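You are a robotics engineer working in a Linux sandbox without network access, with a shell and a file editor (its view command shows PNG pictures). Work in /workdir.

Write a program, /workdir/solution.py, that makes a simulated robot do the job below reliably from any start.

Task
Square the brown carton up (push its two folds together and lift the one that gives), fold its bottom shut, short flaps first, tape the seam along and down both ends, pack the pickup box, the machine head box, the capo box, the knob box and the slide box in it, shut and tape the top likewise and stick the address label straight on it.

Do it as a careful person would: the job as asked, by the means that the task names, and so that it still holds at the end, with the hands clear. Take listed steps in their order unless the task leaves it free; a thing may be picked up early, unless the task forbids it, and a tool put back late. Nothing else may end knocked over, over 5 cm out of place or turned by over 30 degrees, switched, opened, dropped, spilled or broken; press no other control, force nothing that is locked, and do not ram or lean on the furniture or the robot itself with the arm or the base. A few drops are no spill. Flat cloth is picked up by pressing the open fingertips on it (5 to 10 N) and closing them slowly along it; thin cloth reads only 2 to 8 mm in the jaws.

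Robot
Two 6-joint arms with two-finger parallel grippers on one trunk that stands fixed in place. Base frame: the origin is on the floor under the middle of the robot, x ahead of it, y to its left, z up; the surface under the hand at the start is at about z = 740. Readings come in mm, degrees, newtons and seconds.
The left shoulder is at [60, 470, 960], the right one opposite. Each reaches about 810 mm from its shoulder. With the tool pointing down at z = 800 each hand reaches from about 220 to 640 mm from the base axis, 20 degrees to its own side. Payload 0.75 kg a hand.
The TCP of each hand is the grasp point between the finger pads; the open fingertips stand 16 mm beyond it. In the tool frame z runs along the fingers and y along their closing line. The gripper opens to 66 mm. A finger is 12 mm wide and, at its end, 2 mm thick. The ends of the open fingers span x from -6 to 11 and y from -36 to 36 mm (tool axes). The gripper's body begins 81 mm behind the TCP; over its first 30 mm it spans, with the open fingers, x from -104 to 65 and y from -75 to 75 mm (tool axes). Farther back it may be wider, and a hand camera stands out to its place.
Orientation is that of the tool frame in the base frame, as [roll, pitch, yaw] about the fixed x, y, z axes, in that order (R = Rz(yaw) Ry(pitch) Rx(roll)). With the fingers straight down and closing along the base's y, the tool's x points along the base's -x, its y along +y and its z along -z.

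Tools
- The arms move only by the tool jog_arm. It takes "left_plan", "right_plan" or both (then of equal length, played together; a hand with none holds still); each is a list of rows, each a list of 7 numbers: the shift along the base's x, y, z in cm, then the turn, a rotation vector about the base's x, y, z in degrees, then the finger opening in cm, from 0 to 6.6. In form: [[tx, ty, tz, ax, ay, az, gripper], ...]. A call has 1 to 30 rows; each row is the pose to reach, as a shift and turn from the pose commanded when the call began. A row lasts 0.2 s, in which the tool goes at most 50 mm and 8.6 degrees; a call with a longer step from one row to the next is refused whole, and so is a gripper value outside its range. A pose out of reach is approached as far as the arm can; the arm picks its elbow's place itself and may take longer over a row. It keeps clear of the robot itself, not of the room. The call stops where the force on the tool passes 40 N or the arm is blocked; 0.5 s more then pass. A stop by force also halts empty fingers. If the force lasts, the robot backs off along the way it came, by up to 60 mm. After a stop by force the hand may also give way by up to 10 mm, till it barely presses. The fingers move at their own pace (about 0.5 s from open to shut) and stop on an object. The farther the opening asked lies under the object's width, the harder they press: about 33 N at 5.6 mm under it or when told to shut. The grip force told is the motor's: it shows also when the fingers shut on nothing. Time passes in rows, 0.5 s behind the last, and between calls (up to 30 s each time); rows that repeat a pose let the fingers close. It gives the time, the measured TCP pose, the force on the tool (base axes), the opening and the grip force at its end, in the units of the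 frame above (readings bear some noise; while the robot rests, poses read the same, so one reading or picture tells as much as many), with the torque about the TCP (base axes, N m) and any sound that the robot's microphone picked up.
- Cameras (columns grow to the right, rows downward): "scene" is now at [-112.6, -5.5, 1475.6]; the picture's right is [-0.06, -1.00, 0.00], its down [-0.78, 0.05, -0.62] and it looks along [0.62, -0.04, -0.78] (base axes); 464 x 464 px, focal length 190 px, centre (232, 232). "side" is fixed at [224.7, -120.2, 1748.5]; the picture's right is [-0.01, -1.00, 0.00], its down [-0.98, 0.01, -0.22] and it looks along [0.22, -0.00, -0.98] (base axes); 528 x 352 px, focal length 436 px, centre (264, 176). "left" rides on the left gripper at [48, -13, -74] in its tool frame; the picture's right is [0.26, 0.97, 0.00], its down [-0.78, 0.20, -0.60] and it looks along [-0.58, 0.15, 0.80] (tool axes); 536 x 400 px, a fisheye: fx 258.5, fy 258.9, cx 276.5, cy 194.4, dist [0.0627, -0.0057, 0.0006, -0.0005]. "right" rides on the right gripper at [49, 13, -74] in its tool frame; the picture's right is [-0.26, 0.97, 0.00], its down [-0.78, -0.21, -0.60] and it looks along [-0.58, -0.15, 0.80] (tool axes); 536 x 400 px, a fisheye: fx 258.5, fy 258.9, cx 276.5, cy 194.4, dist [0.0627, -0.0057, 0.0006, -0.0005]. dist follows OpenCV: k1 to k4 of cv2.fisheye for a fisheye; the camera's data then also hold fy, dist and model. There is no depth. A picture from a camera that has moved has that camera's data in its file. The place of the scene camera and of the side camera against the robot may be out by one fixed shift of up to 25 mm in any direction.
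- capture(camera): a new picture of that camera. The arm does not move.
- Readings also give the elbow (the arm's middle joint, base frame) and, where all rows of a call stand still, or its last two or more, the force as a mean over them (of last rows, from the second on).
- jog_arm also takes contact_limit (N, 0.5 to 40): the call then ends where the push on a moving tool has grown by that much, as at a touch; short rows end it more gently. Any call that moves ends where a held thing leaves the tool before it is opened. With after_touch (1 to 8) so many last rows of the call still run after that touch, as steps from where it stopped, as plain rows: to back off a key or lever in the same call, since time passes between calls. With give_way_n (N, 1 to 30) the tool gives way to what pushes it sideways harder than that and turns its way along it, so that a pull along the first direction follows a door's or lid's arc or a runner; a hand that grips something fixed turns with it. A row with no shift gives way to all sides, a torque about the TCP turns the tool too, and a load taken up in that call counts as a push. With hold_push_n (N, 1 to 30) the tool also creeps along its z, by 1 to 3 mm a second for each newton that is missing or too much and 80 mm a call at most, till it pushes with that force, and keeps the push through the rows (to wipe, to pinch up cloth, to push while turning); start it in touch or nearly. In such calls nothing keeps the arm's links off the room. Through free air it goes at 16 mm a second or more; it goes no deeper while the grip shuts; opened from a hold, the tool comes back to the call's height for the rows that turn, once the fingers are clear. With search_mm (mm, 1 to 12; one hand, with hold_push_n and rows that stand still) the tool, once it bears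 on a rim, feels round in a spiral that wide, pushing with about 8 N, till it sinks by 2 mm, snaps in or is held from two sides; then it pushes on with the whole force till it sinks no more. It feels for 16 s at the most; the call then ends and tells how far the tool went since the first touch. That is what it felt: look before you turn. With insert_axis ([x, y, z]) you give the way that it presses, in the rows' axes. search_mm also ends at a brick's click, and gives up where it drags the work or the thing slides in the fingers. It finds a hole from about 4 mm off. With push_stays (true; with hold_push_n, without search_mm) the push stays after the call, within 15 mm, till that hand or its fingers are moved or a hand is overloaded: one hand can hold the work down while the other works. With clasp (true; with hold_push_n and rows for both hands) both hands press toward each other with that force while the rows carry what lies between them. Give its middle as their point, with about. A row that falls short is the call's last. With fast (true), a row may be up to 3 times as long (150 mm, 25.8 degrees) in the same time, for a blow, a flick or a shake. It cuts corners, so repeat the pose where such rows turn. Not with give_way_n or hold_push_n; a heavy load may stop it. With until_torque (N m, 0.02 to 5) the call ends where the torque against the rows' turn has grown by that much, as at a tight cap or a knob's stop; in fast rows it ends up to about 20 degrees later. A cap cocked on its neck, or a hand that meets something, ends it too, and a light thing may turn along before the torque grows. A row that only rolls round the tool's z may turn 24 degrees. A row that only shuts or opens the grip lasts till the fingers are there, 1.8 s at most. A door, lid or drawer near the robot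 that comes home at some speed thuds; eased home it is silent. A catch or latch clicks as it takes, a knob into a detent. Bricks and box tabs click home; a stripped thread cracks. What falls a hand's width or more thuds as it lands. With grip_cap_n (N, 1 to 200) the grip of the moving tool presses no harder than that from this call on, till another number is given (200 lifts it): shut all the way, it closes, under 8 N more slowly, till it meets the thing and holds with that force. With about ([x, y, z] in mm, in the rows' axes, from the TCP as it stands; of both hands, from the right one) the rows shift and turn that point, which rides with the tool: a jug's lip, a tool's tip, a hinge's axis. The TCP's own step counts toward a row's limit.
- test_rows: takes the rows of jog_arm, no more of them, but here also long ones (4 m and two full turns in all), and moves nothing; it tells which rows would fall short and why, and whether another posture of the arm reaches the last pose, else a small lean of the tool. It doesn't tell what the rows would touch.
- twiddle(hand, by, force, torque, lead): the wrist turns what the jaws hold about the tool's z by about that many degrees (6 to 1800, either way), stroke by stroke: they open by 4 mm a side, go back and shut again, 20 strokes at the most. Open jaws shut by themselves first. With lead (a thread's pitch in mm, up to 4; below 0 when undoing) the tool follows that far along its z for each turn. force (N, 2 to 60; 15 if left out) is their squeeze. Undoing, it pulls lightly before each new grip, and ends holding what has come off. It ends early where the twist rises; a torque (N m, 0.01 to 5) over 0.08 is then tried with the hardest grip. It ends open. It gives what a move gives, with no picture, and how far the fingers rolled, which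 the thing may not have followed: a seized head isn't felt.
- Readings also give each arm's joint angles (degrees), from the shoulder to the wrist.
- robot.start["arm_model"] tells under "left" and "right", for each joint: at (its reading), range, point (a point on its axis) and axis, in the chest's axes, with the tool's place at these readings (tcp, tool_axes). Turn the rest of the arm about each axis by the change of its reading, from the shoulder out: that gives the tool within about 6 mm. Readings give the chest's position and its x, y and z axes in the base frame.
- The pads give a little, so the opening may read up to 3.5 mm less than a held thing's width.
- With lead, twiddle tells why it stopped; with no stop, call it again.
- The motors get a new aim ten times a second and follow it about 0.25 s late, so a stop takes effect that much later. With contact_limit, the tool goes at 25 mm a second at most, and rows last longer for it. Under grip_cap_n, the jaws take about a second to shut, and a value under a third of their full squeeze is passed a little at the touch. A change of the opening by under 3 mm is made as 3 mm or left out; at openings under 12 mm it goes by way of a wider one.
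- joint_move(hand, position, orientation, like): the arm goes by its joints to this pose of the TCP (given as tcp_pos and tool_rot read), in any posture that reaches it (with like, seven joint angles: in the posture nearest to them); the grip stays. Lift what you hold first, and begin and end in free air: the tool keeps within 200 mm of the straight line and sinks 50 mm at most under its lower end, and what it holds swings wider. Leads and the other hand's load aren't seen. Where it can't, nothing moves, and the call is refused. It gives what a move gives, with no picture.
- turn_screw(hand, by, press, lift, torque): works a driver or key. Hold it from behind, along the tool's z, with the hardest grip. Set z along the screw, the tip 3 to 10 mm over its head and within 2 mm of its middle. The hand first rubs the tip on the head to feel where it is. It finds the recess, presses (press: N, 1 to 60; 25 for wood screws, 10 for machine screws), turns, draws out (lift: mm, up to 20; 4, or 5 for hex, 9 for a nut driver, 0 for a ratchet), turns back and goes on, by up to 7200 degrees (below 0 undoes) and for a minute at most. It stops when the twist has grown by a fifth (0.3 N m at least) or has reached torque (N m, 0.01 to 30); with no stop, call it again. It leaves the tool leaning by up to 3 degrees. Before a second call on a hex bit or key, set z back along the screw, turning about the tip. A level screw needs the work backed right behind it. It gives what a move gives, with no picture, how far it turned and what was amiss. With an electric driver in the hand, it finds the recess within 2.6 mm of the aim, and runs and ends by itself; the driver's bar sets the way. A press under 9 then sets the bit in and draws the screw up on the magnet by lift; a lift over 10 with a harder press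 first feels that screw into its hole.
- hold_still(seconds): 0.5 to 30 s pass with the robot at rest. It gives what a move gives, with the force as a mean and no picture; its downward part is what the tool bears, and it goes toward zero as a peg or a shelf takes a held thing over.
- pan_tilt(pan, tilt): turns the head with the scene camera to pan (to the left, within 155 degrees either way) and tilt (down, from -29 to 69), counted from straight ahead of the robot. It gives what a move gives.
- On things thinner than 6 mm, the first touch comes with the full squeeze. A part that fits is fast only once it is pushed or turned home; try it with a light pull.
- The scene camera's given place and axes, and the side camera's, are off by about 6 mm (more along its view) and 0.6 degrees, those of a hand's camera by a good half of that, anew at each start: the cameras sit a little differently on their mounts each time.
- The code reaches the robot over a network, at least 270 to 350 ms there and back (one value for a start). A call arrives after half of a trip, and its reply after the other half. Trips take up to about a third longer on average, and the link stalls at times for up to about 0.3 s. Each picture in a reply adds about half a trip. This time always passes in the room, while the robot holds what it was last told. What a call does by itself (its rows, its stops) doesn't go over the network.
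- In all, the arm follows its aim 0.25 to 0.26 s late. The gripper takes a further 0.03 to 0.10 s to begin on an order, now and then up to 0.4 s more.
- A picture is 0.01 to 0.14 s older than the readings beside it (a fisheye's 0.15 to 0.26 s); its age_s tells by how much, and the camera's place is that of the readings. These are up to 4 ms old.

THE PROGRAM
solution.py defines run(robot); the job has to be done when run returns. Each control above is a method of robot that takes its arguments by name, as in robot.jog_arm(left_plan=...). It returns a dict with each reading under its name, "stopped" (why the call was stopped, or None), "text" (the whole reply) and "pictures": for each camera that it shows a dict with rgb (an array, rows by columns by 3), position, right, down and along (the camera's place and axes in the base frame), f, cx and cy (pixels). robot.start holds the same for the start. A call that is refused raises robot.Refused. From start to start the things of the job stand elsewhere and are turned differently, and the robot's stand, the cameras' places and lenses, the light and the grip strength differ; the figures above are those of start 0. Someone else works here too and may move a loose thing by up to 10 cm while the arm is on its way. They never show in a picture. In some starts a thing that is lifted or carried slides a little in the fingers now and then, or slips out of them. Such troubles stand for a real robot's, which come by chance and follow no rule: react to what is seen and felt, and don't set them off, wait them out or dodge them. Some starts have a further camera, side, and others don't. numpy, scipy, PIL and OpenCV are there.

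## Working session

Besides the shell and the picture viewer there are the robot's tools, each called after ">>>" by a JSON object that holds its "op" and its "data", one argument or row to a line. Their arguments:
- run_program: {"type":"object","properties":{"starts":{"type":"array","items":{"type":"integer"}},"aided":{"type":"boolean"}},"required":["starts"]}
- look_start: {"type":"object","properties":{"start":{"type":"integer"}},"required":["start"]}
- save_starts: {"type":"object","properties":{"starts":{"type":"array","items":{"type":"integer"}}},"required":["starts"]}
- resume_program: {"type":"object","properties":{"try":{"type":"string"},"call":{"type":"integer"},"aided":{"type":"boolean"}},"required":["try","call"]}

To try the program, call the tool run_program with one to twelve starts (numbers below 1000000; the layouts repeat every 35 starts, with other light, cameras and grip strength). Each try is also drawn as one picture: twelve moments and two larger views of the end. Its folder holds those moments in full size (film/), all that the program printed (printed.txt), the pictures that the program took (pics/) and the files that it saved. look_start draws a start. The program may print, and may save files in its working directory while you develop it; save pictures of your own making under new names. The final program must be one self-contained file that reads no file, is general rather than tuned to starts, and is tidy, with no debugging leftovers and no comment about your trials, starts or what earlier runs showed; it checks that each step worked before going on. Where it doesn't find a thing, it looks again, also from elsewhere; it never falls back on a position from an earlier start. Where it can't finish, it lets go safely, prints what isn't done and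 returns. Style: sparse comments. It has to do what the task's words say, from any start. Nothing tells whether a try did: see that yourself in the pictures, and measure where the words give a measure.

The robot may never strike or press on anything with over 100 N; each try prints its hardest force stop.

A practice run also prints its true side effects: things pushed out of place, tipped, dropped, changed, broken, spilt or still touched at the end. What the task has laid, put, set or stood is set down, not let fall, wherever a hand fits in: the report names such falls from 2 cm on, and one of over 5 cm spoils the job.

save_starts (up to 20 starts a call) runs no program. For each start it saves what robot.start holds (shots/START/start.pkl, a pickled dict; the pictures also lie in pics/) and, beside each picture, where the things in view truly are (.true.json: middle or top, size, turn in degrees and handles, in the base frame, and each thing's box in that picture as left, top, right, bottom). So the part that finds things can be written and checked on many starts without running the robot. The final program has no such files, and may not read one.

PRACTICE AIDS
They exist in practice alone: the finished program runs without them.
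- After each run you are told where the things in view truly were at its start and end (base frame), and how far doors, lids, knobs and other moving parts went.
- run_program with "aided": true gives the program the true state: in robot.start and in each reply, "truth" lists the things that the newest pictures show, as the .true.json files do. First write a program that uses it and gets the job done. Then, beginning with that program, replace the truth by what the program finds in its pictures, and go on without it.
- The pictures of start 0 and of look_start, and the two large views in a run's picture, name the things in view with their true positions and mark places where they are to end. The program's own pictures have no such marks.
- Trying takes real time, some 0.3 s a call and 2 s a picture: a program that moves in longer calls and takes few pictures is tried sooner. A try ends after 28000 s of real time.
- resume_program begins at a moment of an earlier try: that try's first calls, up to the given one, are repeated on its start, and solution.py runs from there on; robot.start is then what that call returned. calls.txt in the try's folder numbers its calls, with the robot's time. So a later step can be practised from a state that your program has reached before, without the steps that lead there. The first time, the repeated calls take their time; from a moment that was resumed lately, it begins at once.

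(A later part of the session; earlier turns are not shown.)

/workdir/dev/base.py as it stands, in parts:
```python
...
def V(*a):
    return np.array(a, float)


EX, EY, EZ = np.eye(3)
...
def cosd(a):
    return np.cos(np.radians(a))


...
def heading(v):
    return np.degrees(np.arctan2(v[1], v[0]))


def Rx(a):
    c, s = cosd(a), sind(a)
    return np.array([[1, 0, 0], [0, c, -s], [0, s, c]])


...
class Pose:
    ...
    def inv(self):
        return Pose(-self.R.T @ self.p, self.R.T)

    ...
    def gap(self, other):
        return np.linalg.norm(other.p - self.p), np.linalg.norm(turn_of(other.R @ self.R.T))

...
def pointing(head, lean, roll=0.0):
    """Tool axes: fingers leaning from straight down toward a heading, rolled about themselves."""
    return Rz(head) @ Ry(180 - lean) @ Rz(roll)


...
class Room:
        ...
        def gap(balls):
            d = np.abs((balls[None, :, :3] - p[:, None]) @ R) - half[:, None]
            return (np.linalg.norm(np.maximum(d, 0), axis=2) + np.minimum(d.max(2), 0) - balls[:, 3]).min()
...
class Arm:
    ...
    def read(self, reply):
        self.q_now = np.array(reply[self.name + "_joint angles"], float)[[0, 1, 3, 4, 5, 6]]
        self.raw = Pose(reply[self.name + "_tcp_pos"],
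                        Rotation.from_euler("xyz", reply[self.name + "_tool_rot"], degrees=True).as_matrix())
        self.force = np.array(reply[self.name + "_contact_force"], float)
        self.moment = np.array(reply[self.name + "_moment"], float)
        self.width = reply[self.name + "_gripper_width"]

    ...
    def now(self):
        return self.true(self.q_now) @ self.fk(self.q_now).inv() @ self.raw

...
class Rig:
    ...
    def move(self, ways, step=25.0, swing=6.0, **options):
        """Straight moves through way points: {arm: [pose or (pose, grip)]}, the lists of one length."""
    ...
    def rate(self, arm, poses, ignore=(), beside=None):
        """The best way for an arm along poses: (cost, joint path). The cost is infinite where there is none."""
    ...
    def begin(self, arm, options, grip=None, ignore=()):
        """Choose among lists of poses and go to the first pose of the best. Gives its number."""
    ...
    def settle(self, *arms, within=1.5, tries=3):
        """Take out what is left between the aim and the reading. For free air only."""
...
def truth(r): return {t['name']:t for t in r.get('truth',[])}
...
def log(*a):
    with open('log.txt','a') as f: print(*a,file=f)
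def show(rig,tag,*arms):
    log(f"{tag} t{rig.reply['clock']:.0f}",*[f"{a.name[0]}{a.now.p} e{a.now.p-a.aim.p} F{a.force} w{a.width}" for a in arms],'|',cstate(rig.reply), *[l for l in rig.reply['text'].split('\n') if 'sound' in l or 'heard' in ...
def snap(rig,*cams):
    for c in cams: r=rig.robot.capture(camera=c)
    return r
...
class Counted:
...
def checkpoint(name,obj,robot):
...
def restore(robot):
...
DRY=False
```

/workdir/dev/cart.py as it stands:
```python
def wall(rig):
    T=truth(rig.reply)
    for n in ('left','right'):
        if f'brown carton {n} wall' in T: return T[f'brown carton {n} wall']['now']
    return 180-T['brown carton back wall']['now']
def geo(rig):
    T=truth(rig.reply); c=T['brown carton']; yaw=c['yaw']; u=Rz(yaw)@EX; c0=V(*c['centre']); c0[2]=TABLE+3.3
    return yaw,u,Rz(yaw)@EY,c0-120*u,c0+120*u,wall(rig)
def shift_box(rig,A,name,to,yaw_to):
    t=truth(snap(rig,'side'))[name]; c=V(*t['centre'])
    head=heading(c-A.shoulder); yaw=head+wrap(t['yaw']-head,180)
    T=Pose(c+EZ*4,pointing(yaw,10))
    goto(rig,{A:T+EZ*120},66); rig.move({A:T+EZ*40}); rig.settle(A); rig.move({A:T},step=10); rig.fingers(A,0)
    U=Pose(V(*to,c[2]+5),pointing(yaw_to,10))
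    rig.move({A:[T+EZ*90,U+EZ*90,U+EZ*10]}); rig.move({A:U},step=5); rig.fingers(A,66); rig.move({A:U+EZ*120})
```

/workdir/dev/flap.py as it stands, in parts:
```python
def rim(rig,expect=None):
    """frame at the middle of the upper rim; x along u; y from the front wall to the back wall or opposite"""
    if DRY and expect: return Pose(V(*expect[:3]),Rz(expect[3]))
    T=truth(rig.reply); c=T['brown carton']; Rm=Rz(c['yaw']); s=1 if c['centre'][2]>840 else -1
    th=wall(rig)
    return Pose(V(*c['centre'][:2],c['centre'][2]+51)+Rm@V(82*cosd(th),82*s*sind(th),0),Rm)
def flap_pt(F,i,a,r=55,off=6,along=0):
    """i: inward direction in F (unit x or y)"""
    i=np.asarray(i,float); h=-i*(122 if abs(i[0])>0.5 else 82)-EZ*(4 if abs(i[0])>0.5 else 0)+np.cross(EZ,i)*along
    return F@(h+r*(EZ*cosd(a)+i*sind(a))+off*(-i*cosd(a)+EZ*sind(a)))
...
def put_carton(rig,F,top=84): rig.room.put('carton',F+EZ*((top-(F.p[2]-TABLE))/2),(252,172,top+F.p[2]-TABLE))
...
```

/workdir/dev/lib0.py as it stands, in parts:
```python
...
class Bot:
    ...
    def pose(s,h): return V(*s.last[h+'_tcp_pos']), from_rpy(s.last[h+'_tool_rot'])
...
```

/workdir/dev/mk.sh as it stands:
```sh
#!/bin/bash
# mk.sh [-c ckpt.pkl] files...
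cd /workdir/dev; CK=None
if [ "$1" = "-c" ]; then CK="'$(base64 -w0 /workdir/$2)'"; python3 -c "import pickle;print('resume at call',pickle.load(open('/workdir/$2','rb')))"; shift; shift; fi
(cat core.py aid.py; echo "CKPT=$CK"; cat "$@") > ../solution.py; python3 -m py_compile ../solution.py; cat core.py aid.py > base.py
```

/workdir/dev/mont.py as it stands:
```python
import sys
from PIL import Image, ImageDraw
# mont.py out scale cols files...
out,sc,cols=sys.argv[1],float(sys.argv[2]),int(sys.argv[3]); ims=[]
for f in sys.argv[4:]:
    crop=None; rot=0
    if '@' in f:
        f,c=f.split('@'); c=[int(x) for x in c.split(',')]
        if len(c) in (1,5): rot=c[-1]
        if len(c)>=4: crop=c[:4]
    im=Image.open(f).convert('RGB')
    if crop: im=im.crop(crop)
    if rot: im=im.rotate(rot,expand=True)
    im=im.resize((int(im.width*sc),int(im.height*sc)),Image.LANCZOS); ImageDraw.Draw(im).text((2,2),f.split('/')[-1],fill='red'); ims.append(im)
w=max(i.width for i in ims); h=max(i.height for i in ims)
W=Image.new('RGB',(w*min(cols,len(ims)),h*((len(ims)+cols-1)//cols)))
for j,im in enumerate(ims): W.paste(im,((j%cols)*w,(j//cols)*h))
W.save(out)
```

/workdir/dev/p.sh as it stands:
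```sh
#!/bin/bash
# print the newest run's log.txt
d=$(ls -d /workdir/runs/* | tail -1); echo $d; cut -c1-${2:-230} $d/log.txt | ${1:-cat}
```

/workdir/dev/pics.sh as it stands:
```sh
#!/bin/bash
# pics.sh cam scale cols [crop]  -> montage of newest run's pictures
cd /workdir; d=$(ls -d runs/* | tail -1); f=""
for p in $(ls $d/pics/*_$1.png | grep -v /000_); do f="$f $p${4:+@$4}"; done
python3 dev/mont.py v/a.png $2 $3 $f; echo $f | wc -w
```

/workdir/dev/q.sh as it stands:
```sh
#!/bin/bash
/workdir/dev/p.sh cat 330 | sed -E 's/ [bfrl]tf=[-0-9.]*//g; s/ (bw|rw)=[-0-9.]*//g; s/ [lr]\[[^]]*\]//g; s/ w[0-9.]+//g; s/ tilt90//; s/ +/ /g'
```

```bash
cd /workdir && cat > dev/e24.py <<'EOF'
def run(robot):
    robot=Counted(robot); rig=restore(robot); L,R=rig.arms
    F=rim(rig); put_carton(rig,F); ig=('carton',); log(F.p,heading(F.R[:,0]))
    T=lambda p,Rm: F@Pose(np.asarray(p,float)-Rm[:,2]*16,Rm)
    I=Pose(); y0=44
    W=pointing(90,0)
    sh=lambda s,a,r,y=0: flap_pt(I,EX*s,a,r=r,off=4)+EY*y
    lg=lambda s,a,r,x,off=5: flap_pt(I,EY*s,a,r=r,off=off)+EX*x
    def wedge():
        wed=[T(sh(-1,a,66,y0)-EX*34,W) for a in (-22,0,20,40,60,75,90)]
        return [wed[0]+EZ*45]+wed+[T((10,y0,-10),W),T((0,y0,-24),W)]
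    wed=wedge()
    rig.move({R:R.aim+V(-40,-120,0)})
    def left(Rm):
        back=[T((-150,y0,40),Rm),T((-145,y0,-22),Rm),T((-123,y0,-22),Rm)]
        a=[T((-145,y0,-22),Rm),T((-140,15,40),Rm)]+[T(sh(1,a,55,0),Rm) for a in (25,45,65,80,96)]
        def inner(p,roll):
            Rr=Rx(roll)@Rm; side=Rr[:,1]*np.sign(Rr[1,1])
            return T(p-side*35,Rr)
        b=[inner(lg(1,a,r,-65,4),ro) for a,r,ro in ((-25,64,0),(0,64,0),(20,64,5),(40,64,10),(60,62,15),(75,58,20),(90,54,24),(102,54,24))]
        return back,a,[T((-150,-10,45),Rm),T((-165,-140,60),Rm)]+b
    Rs=[pointing(h,l) for l in (45,40,35,55,60) for h in (0,-15,15)]
    k=rig.begin(L,[sum(left(Rm),[]) for Rm in Rs],0,ig); back,a,b=left(Rs[k]); Rm=Rs[k]; log('left',k,L.q)
    rig.begin(R,[wed],66,ig); rig.move({L:back[1]}); rig.settle(L,R)
    rig.move({L:back[2]},step=8); show(rig,'backed',L)
    rig.move({R:wed[1:8]},step=8); show(rig,'right short',L,R)
    rig.move({L:a},step=10); show(rig,'left short',L,R)
    rig.move({R:wed[8:]},step=6); show(rig,'wedge',L,R)
    rig.move({L:[b[0],(b[1],66),b[2]]},step=15); show(rig,'left off',R); snap(rig,'scene','left')
    checkpoint('wedge',rig,robot)
    for p in b[3:]:
        if rig.move({L:p},step=8): return
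        show(rig,'A',L,R)
    snap(rig,'scene')
    if rig.move({R:T((10,y0+10,90),W)},step=12): return
    show(rig,'wedge out',L)
    checkpoint('A',rig,robot)
    F=rim(rig)
    def pull(W2):
        c=[T(lg(-1,a,62,-50,6),W2) for a in (-30,0,20,40,60,75,90,97)]
        return [T((10,y0+10,95),W2),T((-40,115,95),W2)]+c
    opts=[pull(pointing(h,l,h-90)) for h,l in ((130,25),(125,30),(120,35))]
    k=int(np.argmin([rig.rate(R,[R.aim]+o,ig)[0] for o in opts])); c=opts[k]; log('B',k)
    rig.move({R:[(c[0],0),c[1],c[2]]})
    for p in c[3:]:
        if rig.move({R:p},step=8): return
        show(rig,'B',L,R)
    snap(rig,'scene','left','right')
    checkpoint('B',rig,robot)
    rig.move({R:T((60,40,110),W)},step=15); show(rig,'right off',L)
    rig.move({L:L.aim+EZ*75},step=8); show(rig,'left up',L); snap(rig,'scene')
    F=rim(rig)
    for p in ((-88,-40,80),(-88,0,80),(-88,0,50),(-88,0,30),(-88,0,10),(-88,0,-8)):
        if rig.move({L:T(p,Rm)},step=8): return
        show(rig,'span',L)
    snap(rig,'scene','left','right','side')
    checkpoint('span',rig,robot)
EOF
dev/mk.sh -c runs/027_start20/ck_d.pkl flap.py cart.py e24.py && python3 dev/dry.py 20
```

```text
resume at call 130
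dry ok, clock 338
```

>>> {"op": "resume_program", "data": {
  "try": "027_start20",
  "call": 130,
  "aided": true
}}

```text
start 20: the program ran to its end; ended at 326 s after 29 calls; force stops 1, the hardest at 40 N; side effects: pc carton back bottom is still touched; picture: runs/037_start20/film.png
truly, at the start (base frame, mm): brown carton middle [449.0, -114.0, 742.0], turned -72.0 degrees; pickup box middle [465.0, 287.0, 759.0], turned 102.0 degrees; brown carton inside top [407.0, -128.0, 823.0], turned -72.0 degrees; machine head box middle [428.0, 164.0, 756.0], turned 68.0 degrees; capo box middle [327.0, 122.0, 753.0], turned 124.0 degrees; knob box middle [588.0, 58.0, 754.0], turned -26.0 degrees; slide box middle [621.0, -58.0, 756.0], turned -55.0 degrees; address label middle [580.0, 274.0, 815.0], turned -99.0 degrees; brown carton left bottom flap middle [353.0, -104.0, 748.0], turned to 0.0 degrees (shut 90.0, open 0.0); brown carton front bottom flap middle [362.0, -143.0, 742.0], turned to 0.0 degrees (shut 90.0, open 0.0); brown carton left wall middle [436.0, -76.0, 748.0], turned to 2.0 degrees (shut 90.0, open 0.0); brown carton back bottom flap middle [413.0, -295.0, 751.0], turned to 0.0 degrees (shut 90.0, open 0.0); brown carton back wall middle [499.0, -266.0, 751.0], turned to 178.0 degrees (shut 90.0, open 0.0); brown carton left top flap middle [519.0, -49.0, 748.0], turned to 0.0 degrees (shut 90.0, open 0.0); brown carton front top flap middle [536.0, -86.0, 742.0], turned to 0.0 degrees (shut 90.0, open 0.0); brown carton back top flap middle [586.0, -237.0, 751.0], turned to 0.0 degrees (shut 90.0, open 0.0)
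truly, at the end (base frame, mm): brown carton middle [293.0, -172.0, 865.0], turned -73.0 degrees; pickup box middle [465.0, 287.0, 759.0], turned 102.0 degrees; brown carton inside top [362.0, -152.0, 925.0], turned -73.0 degrees; machine head box middle [428.0, 164.0, 756.0], turned 68.0 degrees; capo box middle [327.0, 122.0, 753.0], turned 124.0 degrees; knob box middle [599.0, 59.0, 754.0], turned -21.0 degrees; slide box middle [622.0, -59.0, 756.0], turned -55.0 degrees; address label middle [580.0, 274.0, 815.0], turned -99.0 degrees; brown carton back bottom flap middle [429.0, -139.0, 985.0], turned to 5.8 degrees (shut 90.0, open 0.0); brown carton front bottom flap middle [277.0, -177.0, 955.0], turned to 0.9 degrees (shut 90.0, open 0.0); brown carton left bottom flap middle [330.0, -68.0, 954.0], turned to 45.6 degrees (shut 90.0, open 0.0); brown carton back wall middle [449.0, -133.0, 896.0], turned to 92.4 degrees (shut 90.0, open 0.0); brown carton front top flap middle [317.0, -165.0, 778.0], turned to 11.0 degrees (shut 90.0, open 0.0); brown carton left wall middle [336.0, -35.0, 881.0], turned to 87.6 degrees (shut 90.0, open 0.0); brown carton right bottom flap middle [387.0, -232.0, 927.0], turned to 90.0 degrees (shut 90.0, open 0.0); brown carton left top flap middle [352.0, -30.0, 795.0], turned to -0.9 degrees (shut 90.0, open 0.0)
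truly, parts that move: brown carton left bottom flap turns from 90 (shut) to 0 (open) degrees: 0 at the start, 0 to 96.9 on the way, 45.6 at the end; brown carton front bottom flap turns from 90 (shut) to 0 (open) degrees: 0 at the start, -2 to 3.2 on the way, 0.9 at the end; brown carton left wall turns from 90 (shut) to 0 (open) degrees: 2 at the start, 2 to 92.4 on the way, 87.6 at the end; brown carton back bottom flap turns from 90 (shut) to 0 (open) degrees: 0 at the start, -1.5 to 6 on the way, 5.8 at the end; brown carton back wall turns from 90 (shut) to 0 (open) degrees: 178 at the start, 87.6 to 178 on the way, 92.4 at the end; brown carton left top flap turns from 90 (shut) to 0 (open) degrees: 0 at the start, -0.9 to 0 on the way, -0.9 at the end; brown carton front top flap turns from 90 (shut) to 0 (open) degrees: 0 at the start, -1 to 13 on the way, 11 at the end; brown carton back top flap turns from 90 (shut) to 0 (open) degrees: 0 at the start, 0 to 2.3 on the way, 2.3 at the end
```

```bash
cd /workdir && dev/q.sh; dev/pics.sh scene 2 3 170,110,370,290
```

```text
/workdir/runs/037_start20
[ 380.2 -159. 922. ] -47.0
STOP out of reach ["left hand out of reach, approached as far as the arm can: row 27 (row 27: the arm can't take that pose from this posture; short by 9.0 mm and 3.0 degrees)"]
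TRAVEL MISS left out of reach [ 70. 13.6 112.5 110.7 1.8 -97.3] [ 69.9 12.6 111.8 85.5 -19.8 -70.5]
left 12 [ 69.9 12.6 111.8 85.5 -19.8 -70.5]
backed t282 e[-1.2 0.2 -0.5] F[-2.2 4.3 1.2] | C[316, -210, 871] yaw-47 bbf=-0.9 fbf=-2 lbf=51.5 lw=85.5 rbf=-0.7 
right short t288 e[-0.6 -0.8 0. ] F[-2.1 2.7 1.4] e[ 0.4 -5.3 3.5] F[ 2.8 -1.1 6.9] | C[315, -213, 871] yaw-48 bbf=-1.5 fbf=-1.4 lbf=51.4 lw=87.5 rbf=85.4 
left short t293 e[-0.6 -1.3 7.8] F[-0.1 -1.2 4.4] e[-0.2 -5. 0.8] F[ 2.6 -0.5 4. ] | C[314, -213, 871] yaw-48 bbf=-1.5 fbf=-1.4 lbf=96.1 lw=87.6 rbf=87.8 
wedge t295 e[-0.3 -0.9 5.6] F[ 1.3 -0.2 3.9] e[-0.5 -5.5 1.8] F[ 1.2 -0.8 4.3] | C[305, -203, 871] yaw-47 bbf=-1.4 fbf=-1.4 lbf=96.9 lw=87.6 rbf=106.5 
left off t301 e[-1.6 -4.7 -0.3] F[ 0.7 -0.7 4.6] | C[305, -205, 871] yaw-46 bbf=-1.4 fbf=-0.6 lbf=56.3 lw=87.5 rbf=108 
CHECKPOINT wedge 144
A t303 e[-5.4 -1.4 -1. ] F[-0.2 -8.8 -1.3] e[-2.6 -4.4 -0.7] F[0.8 0.2 2.3] | C[311, -196, 871] yaw-52 bbf=-1.4 fbf=1.9 lbf=56.2 lw=91.1 rbf=108 
A t304 e[-7. -1.8 -0. ] F[-0.6 -7.4 -0.5] e[-2.7 -4.3 -0.9] F[0.5 1.3 3.1] | C[313, -186, 871] yaw-57 bbf=-1.4 fbf=2.9 lbf=56.2 lw=92.4 rbf=107.9 
A t306 e[-7. -1.9 2.5] F[-0.5 -8. -0.2] e[-2.8 -4.2 -1.1] F[ 1.1 -0.9 1.7] | C[316, -174, 871] yaw-63 bbf=-1.3 fbf=3.2 lbf=55.8 lw=92.4 rbf=107.5 
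A t308 e[-9.2 -2.6 3.3] F[-2.3 -1. 3.8] e[-2.7 -4.2 -1.5] F[1.1 0.5 3.3] | C[320, -166, 871] yaw-67 bbf=-1.3 fbf=2.5 lbf=53.8 lw=92.2 rbf=107.5 
A t309 e[-7.8 -2.4 2.3] F[-0.8 -1.4 3.3] e[-2.7 -4.2 -1.6] F[0.1 0.3 3.3] | C[324, -162, 871] yaw-68 bbf=-1.3 fbf=1.7 lbf=52.9 lw=91.6 rbf=107.4 
A t310 e[-5. -2.1 5.4] F[-1.6 6. 1.9] e[-2.9 -4.1 -1.8] F[1.1 0.5 1.3] | C[326, -159, 871] yaw-68 bbf=-1.3 fbf=1.5 lbf=50 lw=88.9 rbf=103.3 
A t312 e[-5.7 -0.5 -1.3] F[-0.9 -0.7 1.8] e[-3. -4.1 -2. ] F[-0.5 0.4 3.2] | C[325, -158, 871] yaw-69 bbf=-1.3 fbf=0.9 lbf=48.9 lw=87.5 rbf=101.9 
wedge out t315 e[-5.4 -0.1 -3. ] F[-1. 0.1 1.4] | C[327, -159, 871] yaw-69 bbf=-1.3 fbf=0.9 lbf=45.3 lw=87.6 rbf=94.4 
CHECKPOINT A 153
B 0
B t320 e[-10.7 -1.8 -4.8] F[-4. -1.7 2.8] e[ 4.3 -3.8 1.7] F[8.2 5.2 1.4] | C[321, -161, 871] yaw-70 tilt87 bbf=5.7 fbf=0.9 lbf=45.3 lw=87.6 rbf=94.3 
B t321 e[-20.6 -5.2 -5.4] F[-8.6 0.4 2.1] e[ 7. -4.7 13.9] F[11.6 5.8 7.1] | C[313, -165, 871] yaw-70 tilt83 bbf=5.8 fbf=0.9 lbf=45.4 lw=87.5 rbf=94.2 
B t323 e[-31.5 -8.3 -7.3] F[-12.5 1. -0.4] e[10.8 -5. 25.8] F[14. 7.4 13.6] | C[302, -169, 868] yaw-71 tilt81 bbf=5.9 fbf=0.9 lbf=45.4 lw=87.5 rbf=94.2 
B t324 e[-39.4 -10.5 -11.1] F[-14.7 -1.8 -2.8] e[16.8 -7.2 40.5] F[18.7 9.9 20.8] | C[294, -172, 865] yaw-73 tilt80 bbf=6 fbf=1 lbf=45.5 lw=87.5 rbf=94.1 
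STOP stopped in row 3 (right hand): the force on the tool passed its limit at 40 N (the readings are from after the stop); the commanded pose is now the measured one []
2
```

```bash
cd /workdir && cat > dev/e25.py <<'EOF'
def insist(rig,arm,pose,way,most=12,step=6):
    """Push on along a direction till the reading is level with the pose."""
    extra=0
    for _ in range(3):
        lag=(pose.p-arm.now.p)@way
        if lag<1.5 or extra>=most: break
        extra=min(most,extra+lag); rig.move({arm:pose+way*extra},step=step)
    return (pose.p-arm.now.p)@way
def run(robot):
    robot=Counted(robot); rig=restore(robot); L,R=rig.arms
    F=rim(rig); put_carton(rig,F); ig=('carton',); log(F.p,heading(F.R[:,0]))
    T=lambda p,Rm: F@Pose(np.asarray(p,float)-Rm[:,2]*16,Rm)
    def by(p,Rm,side,w=66):
        y=Rm[:,1]*np.sign(Rm[:,1]@side); return T(p-y*(w/2+1),Rm)
    I=Pose(); y0=44
    W=pointing(90,0)
    sh=lambda s,a,r,y=0: flap_pt(I,EX*s,a,r=r,off=3)+EY*y
    lg=lambda s,a,r,x,off=5: flap_pt(I,EY*s,a,r=r,off=off)+EX*x
    wed=[T(sh(-1,a,66,y0)-EX*34,W) for a in (-22,0,20,40,60,75,90)]
    wed=[wed[0]+EZ*45]+wed+[T((14,y0,-26),W),T((-6,y0,-26),W)]
    rig.move({R:R.aim+V(-40,-120,0)})
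    def left(ln,ro):
        Rh=pointing(0,ln,ro); r=66*cosd(ln)-1; Rm=pointing(0,45)
        a=[by(sh(1,a,r,20),Rh,EZ) for a in (20,45,65,80,96)]
        b=[by(lg(1,a,r,-80,4),Rx(ro)@Rm,EY) for a,r,ro in ((-25,64,0),(0,64,0),(20,64,5),(40,64,10),(60,62,15),(75,58,20),(90,54,24),(102,54,24))]
        return [a[0]+EZ*60]+a,[a[0]+(EZ*20-F.R[:,0]*30),T((-180,-40,70),Rm),T((-165,-140,60),Rm)]+b
    Rs=[(l,ro) for l in (38,34,42) for ro in (90,-90)]
    k=rig.begin(L,[sum(left(*x),[]) for x in Rs],66,ig); a,b=left(*Rs[k]); log('left',Rs[k],L.q)
    rig.begin(R,[wed],66,ig); rig.settle(L,R)
    rig.move({L:a[1:]},step=8); show(rig,'left short',L)
    rig.move({R:wed[1:8]},step=8); show(rig,'right short',L,R)
    insist(rig,L,a[-1],-EZ); show(rig,'insist',L,R)
    rig.move({R:wed[8]},step=6); show(rig,'sunk',L,R); insist(rig,R,wed[8],-EZ)
    rig.move({R:R.aim+-F.R[:,0]*20},step=6); show(rig,'wedge',L,R); snap(rig,'scene','right')
    rig.move({L:[a[2],b[0]]},step=12); show(rig,'left up',R)
    rig.move({L:b[1:4]},step=20); show(rig,'left off',R); snap(rig,'scene','left')
    checkpoint('wedge',rig,robot)
    F=rim(rig); b=left(*Rs[k])[1]
    for p in b[4:]:
        if rig.move({L:p},step=8): return
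        show(rig,'A',L,R)
    snap(rig,'scene')
    if rig.move({R:T((10,y0+10,90),W)},step=12): return
    show(rig,'wedge out',L)
    checkpoint('A',rig,robot)
    F=rim(rig)
    def pull(W2):
        c=[T(lg(-1,a,62,-60,6),W2) for a in (-30,0,20,40,60,75,90,97)]
        return [T((10,y0+10,95),W2),T((-40,115,95),W2)]+c
    opts=[pull(pointing(h,l,h-90)) for h,l in ((130,25),(125,30),(120,35))]
    k=int(np.argmin([rig.rate(R,[R.aim]+o,ig)[0] for o in opts])); c=opts[k]; log('B',k)
    rig.move({R:[(c[0],0),c[1],c[2]]})
    for p in c[3:]:
        if rig.move({R:p},step=8): return
        show(rig,'B',L,R)
    snap(rig,'scene','left','right')
    checkpoint('B',rig,robot)
    rig.move({R:T((60,40,110),W)},step=15); show(rig,'right off',L)
    rig.move({L:L.aim+(EZ*85-F.R[:,1]*15)},step=8); show(rig,'left up',L); snap(rig,'scene')
    F=rim(rig); Rm=pointing(0,45)
    for p in ((-88,-40,80),(-88,0,80),(-88,0,50),(-88,0,30),(-88,0,10),(-88,0,-8)):
        if rig.move({L:T(p,Rm)},step=8): return
        show(rig,'span',L)
    snap(rig,'scene','left','right','side')
    checkpoint('span',rig,robot)
EOF
dev/mk.sh -c runs/027_start20/ck_d.pkl flap.py cart.py e25.py && python3 dev/dry.py 20; grep -i "^left (" /tmp/dry/log.txt
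```

```text
resume at call 130
arms close 10 right [ 401.6 -113.7  904.4]
dry ok, clock 336
left (42, 90) [ 69.8  16.6  86.6 -22.8  40.2 -52.3]
```

>>> {"op": "resume_program", "data": {
  "try": "027_start20",
  "call": 130,
  "aided": true
}}

```text
start 20: the program ran to its end; ended at 328 s after 37 calls; force stops 1, the hardest at 45 N; side effects: pc carton front bottom is still touched; pc carton back bottom is still touched; picture: runs/038_start20/film.png
truly, at the start (base frame, mm): brown carton middle [449.0, -114.0, 742.0], turned -72.0 degrees; pickup box middle [465.0, 287.0, 759.0], turned 102.0 degrees; brown carton inside top [407.0, -128.0, 823.0], turned -72.0 degrees; machine head box middle [428.0, 164.0, 756.0], turned 68.0 degrees; capo box middle [327.0, 122.0, 753.0], turned 124.0 degrees; knob box middle [588.0, 58.0, 754.0], turned -26.0 degrees; slide box middle [621.0, -58.0, 756.0], turned -55.0 degrees; address label middle [580.0, 274.0, 815.0], turned -99.0 degrees; brown carton left bottom flap middle [353.0, -104.0, 748.0], turned to 0.0 degrees (shut 90.0, open 0.0); brown carton front bottom flap middle [362.0, -143.0, 742.0], turned to 0.0 degrees (shut 90.0, open 0.0); brown carton left wall middle [436.0, -76.0, 748.0], turned to 2.0 degrees (shut 90.0, open 0.0); brown carton back bottom flap middle [413.0, -295.0, 751.0], turned to 0.0 degrees (shut 90.0, open 0.0); brown carton back wall middle [499.0, -266.0, 751.0], turned to 178.0 degrees (shut 90.0, open 0.0); brown carton left top flap middle [519.0, -49.0, 748.0], turned to 0.0 degrees (shut 90.0, open 0.0); brown carton front top flap middle [536.0, -86.0, 742.0], turned to 0.0 degrees (shut 90.0, open 0.0); brown carton back top flap middle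 [586.0, -237.0, 751.0], turned to 0.0 degrees (shut 90.0, open 0.0)
truly, at the end (base frame, mm): brown carton middle [269.0, -215.0, 867.0], turned -68.0 degrees; pickup box middle [465.0, 287.0, 759.0], turned 102.0 degrees; brown carton inside top [343.0, -185.0, 916.0], turned -68.0 degrees; machine head box middle [428.0, 164.0, 756.0], turned 68.0 degrees; capo box middle [327.0, 122.0, 753.0], turned 124.0 degrees; knob box middle [599.0, 59.0, 754.0], turned -21.0 degrees; slide box middle [622.0, -59.0, 756.0], turned -55.0 degrees; address label middle [580.0, 274.0, 815.0], turned -99.0 degrees; brown carton back bottom flap middle [408.0, -158.0, 966.0], turned to 11.7 degrees (shut 90.0, open 0.0); brown carton front bottom flap middle [271.0, -213.0, 958.0], turned to 11.1 degrees (shut 90.0, open 0.0); brown carton left bottom flap middle [312.0, -109.0, 926.0], turned to 77.1 degrees (shut 90.0, open 0.0); brown carton back wall middle [421.0, -155.0, 876.0], turned to 90.1 degrees (shut 90.0, open 0.0); brown carton left wall middle [300.0, -72.0, 869.0], turned to 89.9 degrees (shut 90.0, open 0.0); brown carton right bottom flap middle [372.0, -261.0, 929.0], turned to 77.7 degrees (shut 90.0, open 0.0); brown carton front top flap middle [287.0, -210.0, 779.0], turned to 18.9 degrees (shut 90.0, open 0.0); brown carton left top flap middle [306.0, -71.0, 782.0], turned to -0.7 degrees (shut 90.0, open 0.0)
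truly, parts that move: brown carton left bottom flap turns from 90 (shut) to 0 (open) degrees: 0 at the start, 0 to 101.6 on the way, 77.1 at the end; brown carton front bottom flap turns from 90 (shut) to 0 (open) degrees: 0 at the start, -2 to 20.4 on the way, 11.1 at the end; brown carton left wall turns from 90 (shut) to 0 (open) degrees: 2 at the start, 2 to 92.5 on the way, 89.9 at the end; brown carton back bottom flap turns from 90 (shut) to 0 (open) degrees: 0 at the start, -2.4 to 12.6 on the way, 11.7 at the end; brown carton back wall turns from 90 (shut) to 0 (open) degrees: 178 at the start, 87.5 to 178 on the way, 90.1 at the end; brown carton left top flap turns from 90 (shut) to 0 (open) degrees: 0 at the start, -0.8 to 0 on the way, -0.7 at the end; brown carton front top flap turns from 90 (shut) to 0 (open) degrees: 0 at the start, -8.7 to 18.9 on the way, 18.9 at the end; brown carton back top flap turns from 90 (shut) to 0 (open) degrees: 0 at the start, 0 to 14.7 on the way, 14.4 at the end
```

```bash
cd /workdir && dev/q.sh; dev/pics.sh scene 2 3 170,110,370,290
```

```text
/workdir/runs/038_start20
[ 380.2 -159. 922. ] -47.0
left (42, 90) [ 69.8 16.6 86.6 -22.8 40.2 -52.3]
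left short t278 e[-0.3 -1. 10.9] F[ 0.5 -2.4 7.7] | C[311, -215, 872] yaw-50 bbf=-0.9 fbf=-1.8 lbf=82.6 lw=87.5 rbf=-0.7 
right short t284 e[-1.6 0.3 4.3] F[-0.7 0.3 3.3] e[ 1.5 -6.5 3.3] F[ 3.6 -1.1 6.6] | C[306, -215, 871] yaw-51 bbf=-2.4 fbf=-1.5 lbf=92 lw=89.9 rbf=86.4 
insist t286 e[-1.5 0. 5.9] F[-0.6 0.7 5.2] e[-1.5 -6.3 -0.6] F[-1.5 -4.9 2.1] | C[306, -215, 871] yaw-52 bbf=-1.8 fbf=-1.5 lbf=98 lw=90 rbf=90 
sunk t288 e[-1.5 0.3 5.4] F[-0.2 2.8 5.9] e[ 0.4 -4.6 5.1] F[ 2. -1.8 11.3] | C[306, -213, 871] yaw-51 bbf=-1.6 lbf=98.8 lw=89.3 rbf=105.5 
wedge t292 e[-0.9 1.3 3.3] F[-2.4 4.5 6.9] e[ 15.1 -14.5 15.9] F[ 6.1 -9.4 18.2] | C[306, -211, 871] yaw-51 bbf=-1.3 lbf=101.5 lw=88.8 rbf=106.2 
left up t296 e[ 8.7 -7.4 15.8] F[ 3.9 -6.3 15.8] | C[303, -208, 871] yaw-51 bbf=-1 fbf=-1.4 lbf=71.9 lw=88.7 rbf=105.2 
left off t302 e[ 8.4 -7.2 15.8] F[ 3.3 -5.1 15. ] | C[303, -208, 871] yaw-51 bbf=-1.1 fbf=-1.4 lbf=71.9 lw=88.6 rbf=105.2 
CHECKPOINT wedge 151
A t304 e[-7.4 -1.7 0.5] F[-1.8 -8.7 -0.6] e[ 8.1 -7. 16. ] F[ 4.6 -3.8 14.8] | C[302, -205, 875] yaw-52 tilt91 bbf=1.4 fbf=3.7 lbf=71.7 lw=88.6 rbf=105.8 
A t306 e[-13.7 -2.9 3.5] F[-3.4 -9.3 1.2] e[ 7.4 -6.2 15.4] F[ 5.7 -1.9 14.5] | C[303, -202, 878] yaw-53 tilt93 bbf=4.9 fbf=8.1 lbf=71.9 lw=89.9 rbf=106.3 
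A t307 e[-20.6 -6.9 8.6] F[ -7.8 -11.1 2.8] e[ 7.6 -5.9 14.5] F[ 9.2 -0.4 12.6] | C[305, -198, 874] yaw-55 tilt91 bbf=4.7 fbf=11.9 lbf=72.1 lw=91.1 rbf=105.9 
A t309 e[-19.4 -9.4 15.4] F[-10.3 -4.8 11.1] e[ 7.4 -6.4 10.1] F[9.5 0.2 8.4] | C[309, -195, 871] yaw-56 tilt91 bbf=-0.4 fbf=18.9 lbf=74.7 lw=92.4 rbf=108.2 
A t310 e[-21.5 -10.1 29.3] F[-11. 1.8 16.4] e[ 7.4 -6.6 9.6] F[ 8.6 -1.2 8.5] | C[308, -195, 871] yaw-56 tilt91 bbf=-0.7 fbf=19.3 lbf=75 lw=92.4 rbf=108.2 
A t312 e[-20.5 -11.1 44.1] F[-14.9 15.6 19.7] e[ 7.8 -7.1 9.4] F[ 9.3 -2.1 8.6] | C[309, -195, 871] yaw-56 tilt91 bbf=-0.7 fbf=19.7 lbf=75.3 lw=92.5 rbf=108.3 
A t313 e[-19.9 -11.9 54.3] F[-15.3 9.9 29.3] e[ 8.3 -7.4 9.3] F[ 8.2 -2.9 9.1] | C[310, -196, 871] yaw-56 tilt91 bbf=-0.7 fbf=20.1 lbf=75.5 lw=92.5 rbf=108.4 
wedge out t316 e[-15.8 -11.8 54.3] F[-9.6 6.4 26.9] | C[315, -196, 871] yaw-55 tilt91 bbf=-0.7 fbf=20.4 lbf=75.8 lw=92.4 rbf=108.4 
CHECKPOINT A 160
B 0
B t321 e[-21.9 -15.4 53.4] F[-12. 2.3 29.1] e[ 9.2 -5.7 2.1] F[15.9 7.8 2.9] | C[310, -200, 872] yaw-59 bbf=6.9 fbf=14.9 lbf=76 lw=90.9 rbf=83.5 
B t322 e[-34. -19.8 53.5] F[-17.3 0.4 27.1] e[13.5 -7.7 6.6] F[19.1 7.7 3.1] | C[298, -206, 872] yaw-61 tilt89 bbf=10 fbf=12.7 lbf=76.2 lw=90.2 rbf=79.6 
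B t324 e[-46.6 -23. 51.6] F[-20. -1. 24.3] e[17.2 -9.1 13.7] F[20. 7.2 7.5] | C[282, -212, 870] yaw-64 tilt88 bbf=11.7 fbf=11.7 lbf=76.6 lw=89.9 rbf=77.3 
B t325 e[-55.1 -25. 49.8] F[-20.3 -1.3 23. ] e[20.9 -8.2 30.8] F[22.5 7.2 16.7] | C[273, -214, 868] yaw-66 tilt87 bbf=12.2 fbf=12 lbf=77 lw=89.9 rbf=77.4 
B t327 e[-58. -25.4 49. ] F[-20.1 -0.8 22.4] e[23.8 -6.7 46.2] F[23.1 6.2 23.9] | C[270, -215, 867] yaw-67 tilt86 bbf=12.6 fbf=12.3 lbf=77.4 lw=89.9 rbf=77.6 
STOP stopped in row 3 (right hand): the force on the tool passed its limit at 45 N (the readings are from after the stop); the commanded pose is now the measured one []
3
```

```bash
cd /workdir && python3 - <<'EOF'
s=open('dev/e25.py').read()
s=s.replace("[T((14,y0,-26),W),T((-6,y0,-26),W)]","[T((12,y0,-11),W),T((-14,y0,-13),W),T((-3,y0,-27),W)]")
s=s.replace("for a in (20,45,65,80,96)","for a in (20,45,65,80,90)")
a=s.index("    insist(rig,L,a[-1],-EZ)"); b=s.index("    rig.move({L:[a[2],b[0]]}")
s=s[:a]+"""    for p in wed[8:]:
        rig.move({R:p},step=5); show(rig,'wedge',L,R); log('   at',F.inv()@R.now.p,F.inv()@L.now.p)
    snap(rig,'scene','right')
"""+s[b:]
s=s.replace("    checkpoint('wedge',rig,robot)\n","    checkpoint('wedge',rig,robot)\n    if not DRY and truth(rig.reply)['brown carton left bottom flap']['now']<84: return\n")
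s=s.replace("        show(rig,'A',L,R)\n","        show(rig,'A',L,R)\n        if L.now.gap(L.aim)[0]>32: return\n")
open('dev/e25.py','w').write(s)
EOF
dev/mk.sh -c runs/027_start20/ck_d.pkl flap.py cart.py e25.py && python3 dev/dry.py 20; grep -i "^left (" /tmp/dry/log.txt
```

```text
resume at call 130
arms close 1 right [ 395.5 -108.   916.7]
dry ok, clock 338
left (42, 90) [ 69.8  16.6  86.6 -22.8  40.2 -52.3]
```

>>> {"op": "resume_program", "data": {
  "try": "027_start20",
  "call": 130,
  "aided": true
}}

```text
start 20: the program ran to its end; ended at 345 s after 50 calls; force stops 0; side effects: pc carton back bottom is still touched; pc carton front bottom is still touched; picture: runs/039_start20/film.png
truly, at the start (base frame, mm): brown carton middle [449.0, -114.0, 742.0], turned -72.0 degrees; pickup box middle [465.0, 287.0, 759.0], turned 102.0 degrees; brown carton inside top [407.0, -128.0, 823.0], turned -72.0 degrees; machine head box middle [428.0, 164.0, 756.0], turned 68.0 degrees; capo box middle [327.0, 122.0, 753.0], turned 124.0 degrees; knob box middle [588.0, 58.0, 754.0], turned -26.0 degrees; slide box middle [621.0, -58.0, 756.0], turned -55.0 degrees; address label middle [580.0, 274.0, 815.0], turned -99.0 degrees; brown carton left bottom flap middle [353.0, -104.0, 748.0], turned to 0.0 degrees (shut 90.0, open 0.0); brown carton front bottom flap middle [362.0, -143.0, 742.0], turned to 0.0 degrees (shut 90.0, open 0.0); brown carton left wall middle [436.0, -76.0, 748.0], turned to 2.0 degrees (shut 90.0, open 0.0); brown carton back bottom flap middle [413.0, -295.0, 751.0], turned to 0.0 degrees (shut 90.0, open 0.0); brown carton back wall middle [499.0, -266.0, 751.0], turned to 178.0 degrees (shut 90.0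, open 0.0); brown carton left top flap middle [519.0, -49.0, 748.0], turned to 0.0 degrees (shut 90.0, open 0.0); brown carton front top flap middle [536.0, -86.0, 742.0], turned to 0.0 degrees (shut 90.0, open 0.0); brown carton back top flap middle [586.0, -237.0, 751.0], turned to 0.0 degrees (shut 90.0, open 0.0)
truly, at the end (base frame, mm): brown carton middle [287.0, -206.0, 873.0], turned -61.0 degrees; pickup box middle [465.0, 287.0, 759.0], turned 102.0 degrees; brown carton inside top [357.0, -165.0, 919.0], turned -61.0 degrees; machine head box middle [428.0, 164.0, 756.0], turned 68.0 degrees; capo box middle [327.0, 122.0, 753.0], turned 124.0 degrees; knob box middle [599.0, 59.0, 754.0], turned -21.0 degrees; slide box middle [622.0, -59.0, 756.0], turned -55.0 degrees; address label middle [580.0, 274.0, 815.0], turned -99.0 degrees; brown carton left bottom flap middle [318.0, -98.0, 918.0], turned to 89.6 degrees (shut 90.0, open 0.0); brown carton left wall middle [302.0, -62.0, 869.0], turned to 87.6 degrees (shut 90.0, open 0.0); brown carton back bottom flap middle [396.0, -151.0, 929.0], turned to 86.2 degrees (shut 90.0, open 0.0); brown carton front bottom flap middle [321.0, -185.0, 928.0], turned to 85.0 degrees (shut 90.0, open 0.0); brown carton back wall middle [434.0, -133.0, 877.0], turned to 92.4 degrees (shut 90.0, open 0.0); brown carton right bottom flap middle [399.0, -238.0, 925.0], turned to 89.6 degrees (shut 90.0, open 0.0); brown carton left top flap middle [306.0, -65.0, 782.0], turned to 0.0 degrees (shut 90.0, open 0.0); brown carton right wall middle [419.0, -276.0, 880.0], turned to 87.6 degrees (shut 90.0, open 0.0)
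truly, parts that move: brown carton left bottom flap turns from 90 (shut) to 0 (open) degrees: 0 at the start, 0 to 92.9 on the way, 89.6 at the end; brown carton front bottom flap turns from 90 (shut) to 0 (open) degrees: 0 at the start, -2.1 to 90.4 on the way, 85 at the end; brown carton left wall turns from 90 (shut) to 0 (open) degrees: 2 at the start, 2 to 87.9 on the way, 87.6 at the end; brown carton back bottom flap turns from 90 (shut) to 0 (open) degrees: 0 at the start, -0.9 to 90.3 on the way, 86.2 at the end; brown carton back wall turns from 90 (shut) to 0 (open) degrees: 178 at the start, 92.1 to 178 on the way, 92.4 at the end; brown carton left top flap turns from 90 (shut) to 0 (open) degrees: 0 at the start, 0 to 0 on the way, 0 at the end; brown carton front top flap turns from 90 (shut) to 0 (open) degrees: 0 at the start, 0 to 7.8 on the way, 1.4 at the end; brown carton back top flap turns from 90 (shut) to 0 (open) degrees: 0 at the start, -0.1 to 3.4 on the way, 3.1 at the end
```

```bash
cd /workdir && dev/q.sh; dev/pics.sh scene 2 3 170,110,370,290
```

```text
/workdir/runs/039_start20
[ 380.2 -159. 922. ] -47.0
left (42, 90) [ 69.8 16.6 86.6 -22.8 40.2 -52.3]
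left short t278 e[ 2.9 -1.7 12.5] F[ 0.3 -1. 7.4] | C[318, -218, 872] yaw-48 bbf=-0.9 fbf=-2.1 lbf=73.9 lw=87 rbf=-0.7 
right short t284 e[ 1.5 -0.6 5.5] F[-0.8 0.1 3.5] e[ 2.4 -7.5 2.8] F[ 3.8 -1.1 5.9] | C[310, -215, 872] yaw-49 bbf=-0.9 fbf=-1.5 lbf=84.5 lw=87.7 rbf=87.4 
wedge t285 e[ 1.5 -0.5 5.1] F[-0.9 0.7 4.7] e[ 1. -7.4 3.1] F[ 2.2 -1.9 6.1] | C[310, -214, 871] yaw-49 bbf=-0.9 fbf=-1.5 lbf=84.9 lw=87.6 rbf=95 
 at [18.1 39.7 8.1] [-108.5 20.7 -6.8]
wedge t287 e[ 1.2 -0.3 4.4] F[-3.7 3.6 6.1] e[ 7.6 -14.4 1.6] F[ 3.9 -7.1 3.7] | C[311, -214, 872] yaw-49 bbf=-0.9 fbf=-1.5 lbf=86.3 lw=87.9 rbf=85.9 
 at [ 1.7 39.7 4.6] [-108.9 20.6 -7.5]
wedge t289 e[0.6 0.2 1.6] F[-0.7 0.6 1.9] e[ 1.2 -5.2 6. ] F[ 0.8 -1.4 9.6] | C[312, -214, 871] yaw-48 bbf=-0.6 fbf=-1.5 lbf=92.2 lw=87.9 rbf=92.4 
 at [ 1.6 41.4 -5. ] [-109.7 20.6 -10.3]
left up t292 e[ 1.4 -5. 5.7] F[ 1.2 -1.3 12.3] | C[312, -214, 871] yaw-48 bbf=-0.4 fbf=-1.5 lbf=92.4 lw=87.9 rbf=92.6 
left off t298 e[ 1.5 -5. 5.7] F[ 0.8 -1.5 11.4] | C[312, -214, 871] yaw-48 bbf=-0.4 fbf=-1.4 lbf=92.4 lw=87.9 rbf=92.7 
CHECKPOINT wedge 147
A t301 e[-6.7 -1.7 -2.8] F[ -0.5 -12. -0.2] e[ 1.7 -4.6 5.7] F[ 2.9 1.1 10.8] | C[313, -213, 872] yaw-48 bbf=-0.1 fbf=5.9 lbf=92.5 lw=87.8 rbf=92.8 
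A t302 e[-13.6 -4. 0.3] F[ -4.4 -12. -0.3] e[ 1.7 -4. 5.8] F[4.6 3.3 8.2] | C[311, -212, 875] yaw-49 tilt91 bbf=1.3 fbf=13.9 lbf=92.8 lw=87.7 rbf=93.5 
A t304 e[-16.5 -5.5 4.4] F[ -4.6 -12.8 1.9] e[ 1.8 -3.8 5.7] F[4.7 3.7 9.3] | C[311, -211, 876] yaw-49 tilt91 bbf=1.6 fbf=26.3 lbf=92.9 lw=87.7 rbf=93.7 
A t305 e[-16.9 -6.6 8.1] F[-7. -1.2 6.8] e[ 2.2 -3.6 5.6] F[4.9 2.3 8. ] | C[312, -210, 871] yaw-49 bbf=0.3 fbf=46.9 lbf=92.4 lw=87.8 rbf=92.9 
A t307 e[-7. -3.7 11. ] F[-2. -2. 7.9] e[ 2.1 -3.5 5.6] F[2.6 1. 9.5] | C[312, -210, 871] yaw-49 bbf=0.3 fbf=66.6 lbf=92.5 lw=87.8 rbf=93 
A t308 e[ 0.1 -2.1 12.4] F[-1. 5.3 6.4] e[ 2. -3.6 5.5] F[ 1.9 -0.2 10.3] | C[312, -210, 871] yaw-49 bbf=0.2 fbf=82.6 lbf=92.5 lw=87.8 rbf=93 
A t309 e[ 0.6 -1.7 16.2] F[-2.3 0.6 13.3] e[ 1.9 -3.9 5.5] F[ 0.8 -1.4 9.7] | C[312, -211, 871] yaw-49 bbf=0.1 fbf=90.4 lbf=92.5 lw=87.8 rbf=93 
wedge out t313 e[-0.8 -2.7 16.4] F[-2.4 -1.5 12.3] | C[311, -212, 871] yaw-49 bbf=-0.2 fbf=90.3 lbf=90 lw=87.7 rbf=90 
CHECKPOINT A 156
B 0
B t318 e[-3.5 -3.8 16.3] F[-3.5 -1.3 12.1] e[ 1.2 -1.8 1.5] F[7.4 6.5 1.3] | C[306, -214, 872] yaw-51 bbf=10 fbf=90.3 lbf=90 lw=87.7 rbf=90 
B t319 e[-8.4 -5.1 15.2] F[-5.7 1.2 13.2] e[ 2.5 -3.2 3.7] F[9.1 4.4 2.5] | C[293, -217, 873] yaw-57 tilt89 bbf=17.2 fbf=90.3 lbf=90 lw=87.8 rbf=90 
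B t320 e[-8.8 -5.2 15. ] F[-4.3 -1.5 12.9] e[ 2.2 -1.4 8.1] F[8.5 6.5 3.6] | C[291, -217, 873] yaw-58 tilt89 bbf=30.3 fbf=90.3 lbf=90 lw=87.8 rbf=90 
B t322 e[-8.8 -5.3 15. ] F[-3.5 -1.7 11.9] e[ 1.4 -2.3 9.7] F[6.7 5.5 5.6] | C[291, -217, 873] yaw-58 tilt89 bbf=50.2 fbf=90.3 lbf=90 lw=87.8 rbf=90 
B t323 e[-8. -5.1 15.1] F[-3.5 -2.1 12.1] e[-0.5 -1.8 10.1] F[4.3 4.2 5.3] | C[292, -217, 873] yaw-58 tilt89 bbf=66 fbf=90.3 lbf=90 lw=87.7 rbf=90 
B t324 e[-6.4 -4.9 15.5] F[-3.5 -1.1 11.8] e[-0.9 -2. 4.4] F[3.1 1.4 6.4] | C[293, -217, 873] yaw-58 tilt89 bbf=86.5 fbf=90.3 lbf=90 lw=87.7 rbf=90 
B t326 e[-5.6 -4.4 15.2] F[-2.2 0.8 13.2] e[-0.6 -2.1 7.4] F[ 3.2 -1.1 13. ] | C[294, -216, 873] yaw-58 tilt89 bbf=90.3 fbf=90.3 lbf=90 lw=87.7 rbf=90 
CHECKPOINT B 167
right off t330 e[-1.9 -3.5 15.6] F[-0.7 0.3 12.4] | C[298, -216, 873] yaw-58 tilt89 bbf=48.7 fbf=90.3 lbf=90 lw=87.6 rbf=90 
left up t333 e[0. 1.9 0.5] F[ 0. 6.2 -2. ] | C[293, -210, 871] yaw-61 bbf=48.2 fbf=52.9 lbf=88.8 lw=87.6 rbf=88.7 
span t335 e[ 1.6 1. -0.2] F[ 1.7 -6.7 1. ] | C[293, -210, 871] yaw-61 bbf=48.2 fbf=52.9 lbf=88.8 lw=87.6 rbf=88.7 
span t337 e[ 1.2 1.4 -0. ] F[ 3. -7.7 -0.8] | C[293, -210, 871] yaw-61 bbf=48.2 fbf=52.9 lbf=88.8 lw=87.6 rbf=88.7 
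span t339 e[1.9 2.1 1.2] F[ 0.9 -0.3 2.9] | C[293, -210, 871] yaw-61 bbf=48.9 fbf=52.8 lbf=88.8 lw=87.6 rbf=88.8 
span t340 e[2.8 0.7 7.7] F[1.4 0.3 5.4] | C[293, -210, 871] yaw-61 bbf=59.5 fbf=62.1 lbf=89 lw=87.6 rbf=89 
span t342 e[ 3.5 0. 13.1] F[ 0.9 -1.2 8.4] | C[286, -205, 873] yaw-61 tilt88 bbf=72.5 fbf=75.4 lbf=89.4 lw=87.6 rbf=89.3 
span t343 e[ 4.2 -2.2 22. ] F[-0.2 -2.2 12.4] | C[287, -206, 873] yaw-61 tilt89 bbf=85.1 fbf=84.3 lbf=89.6 lw=87.6 rbf=89.6 
CHECKPOINT span 180
6
```

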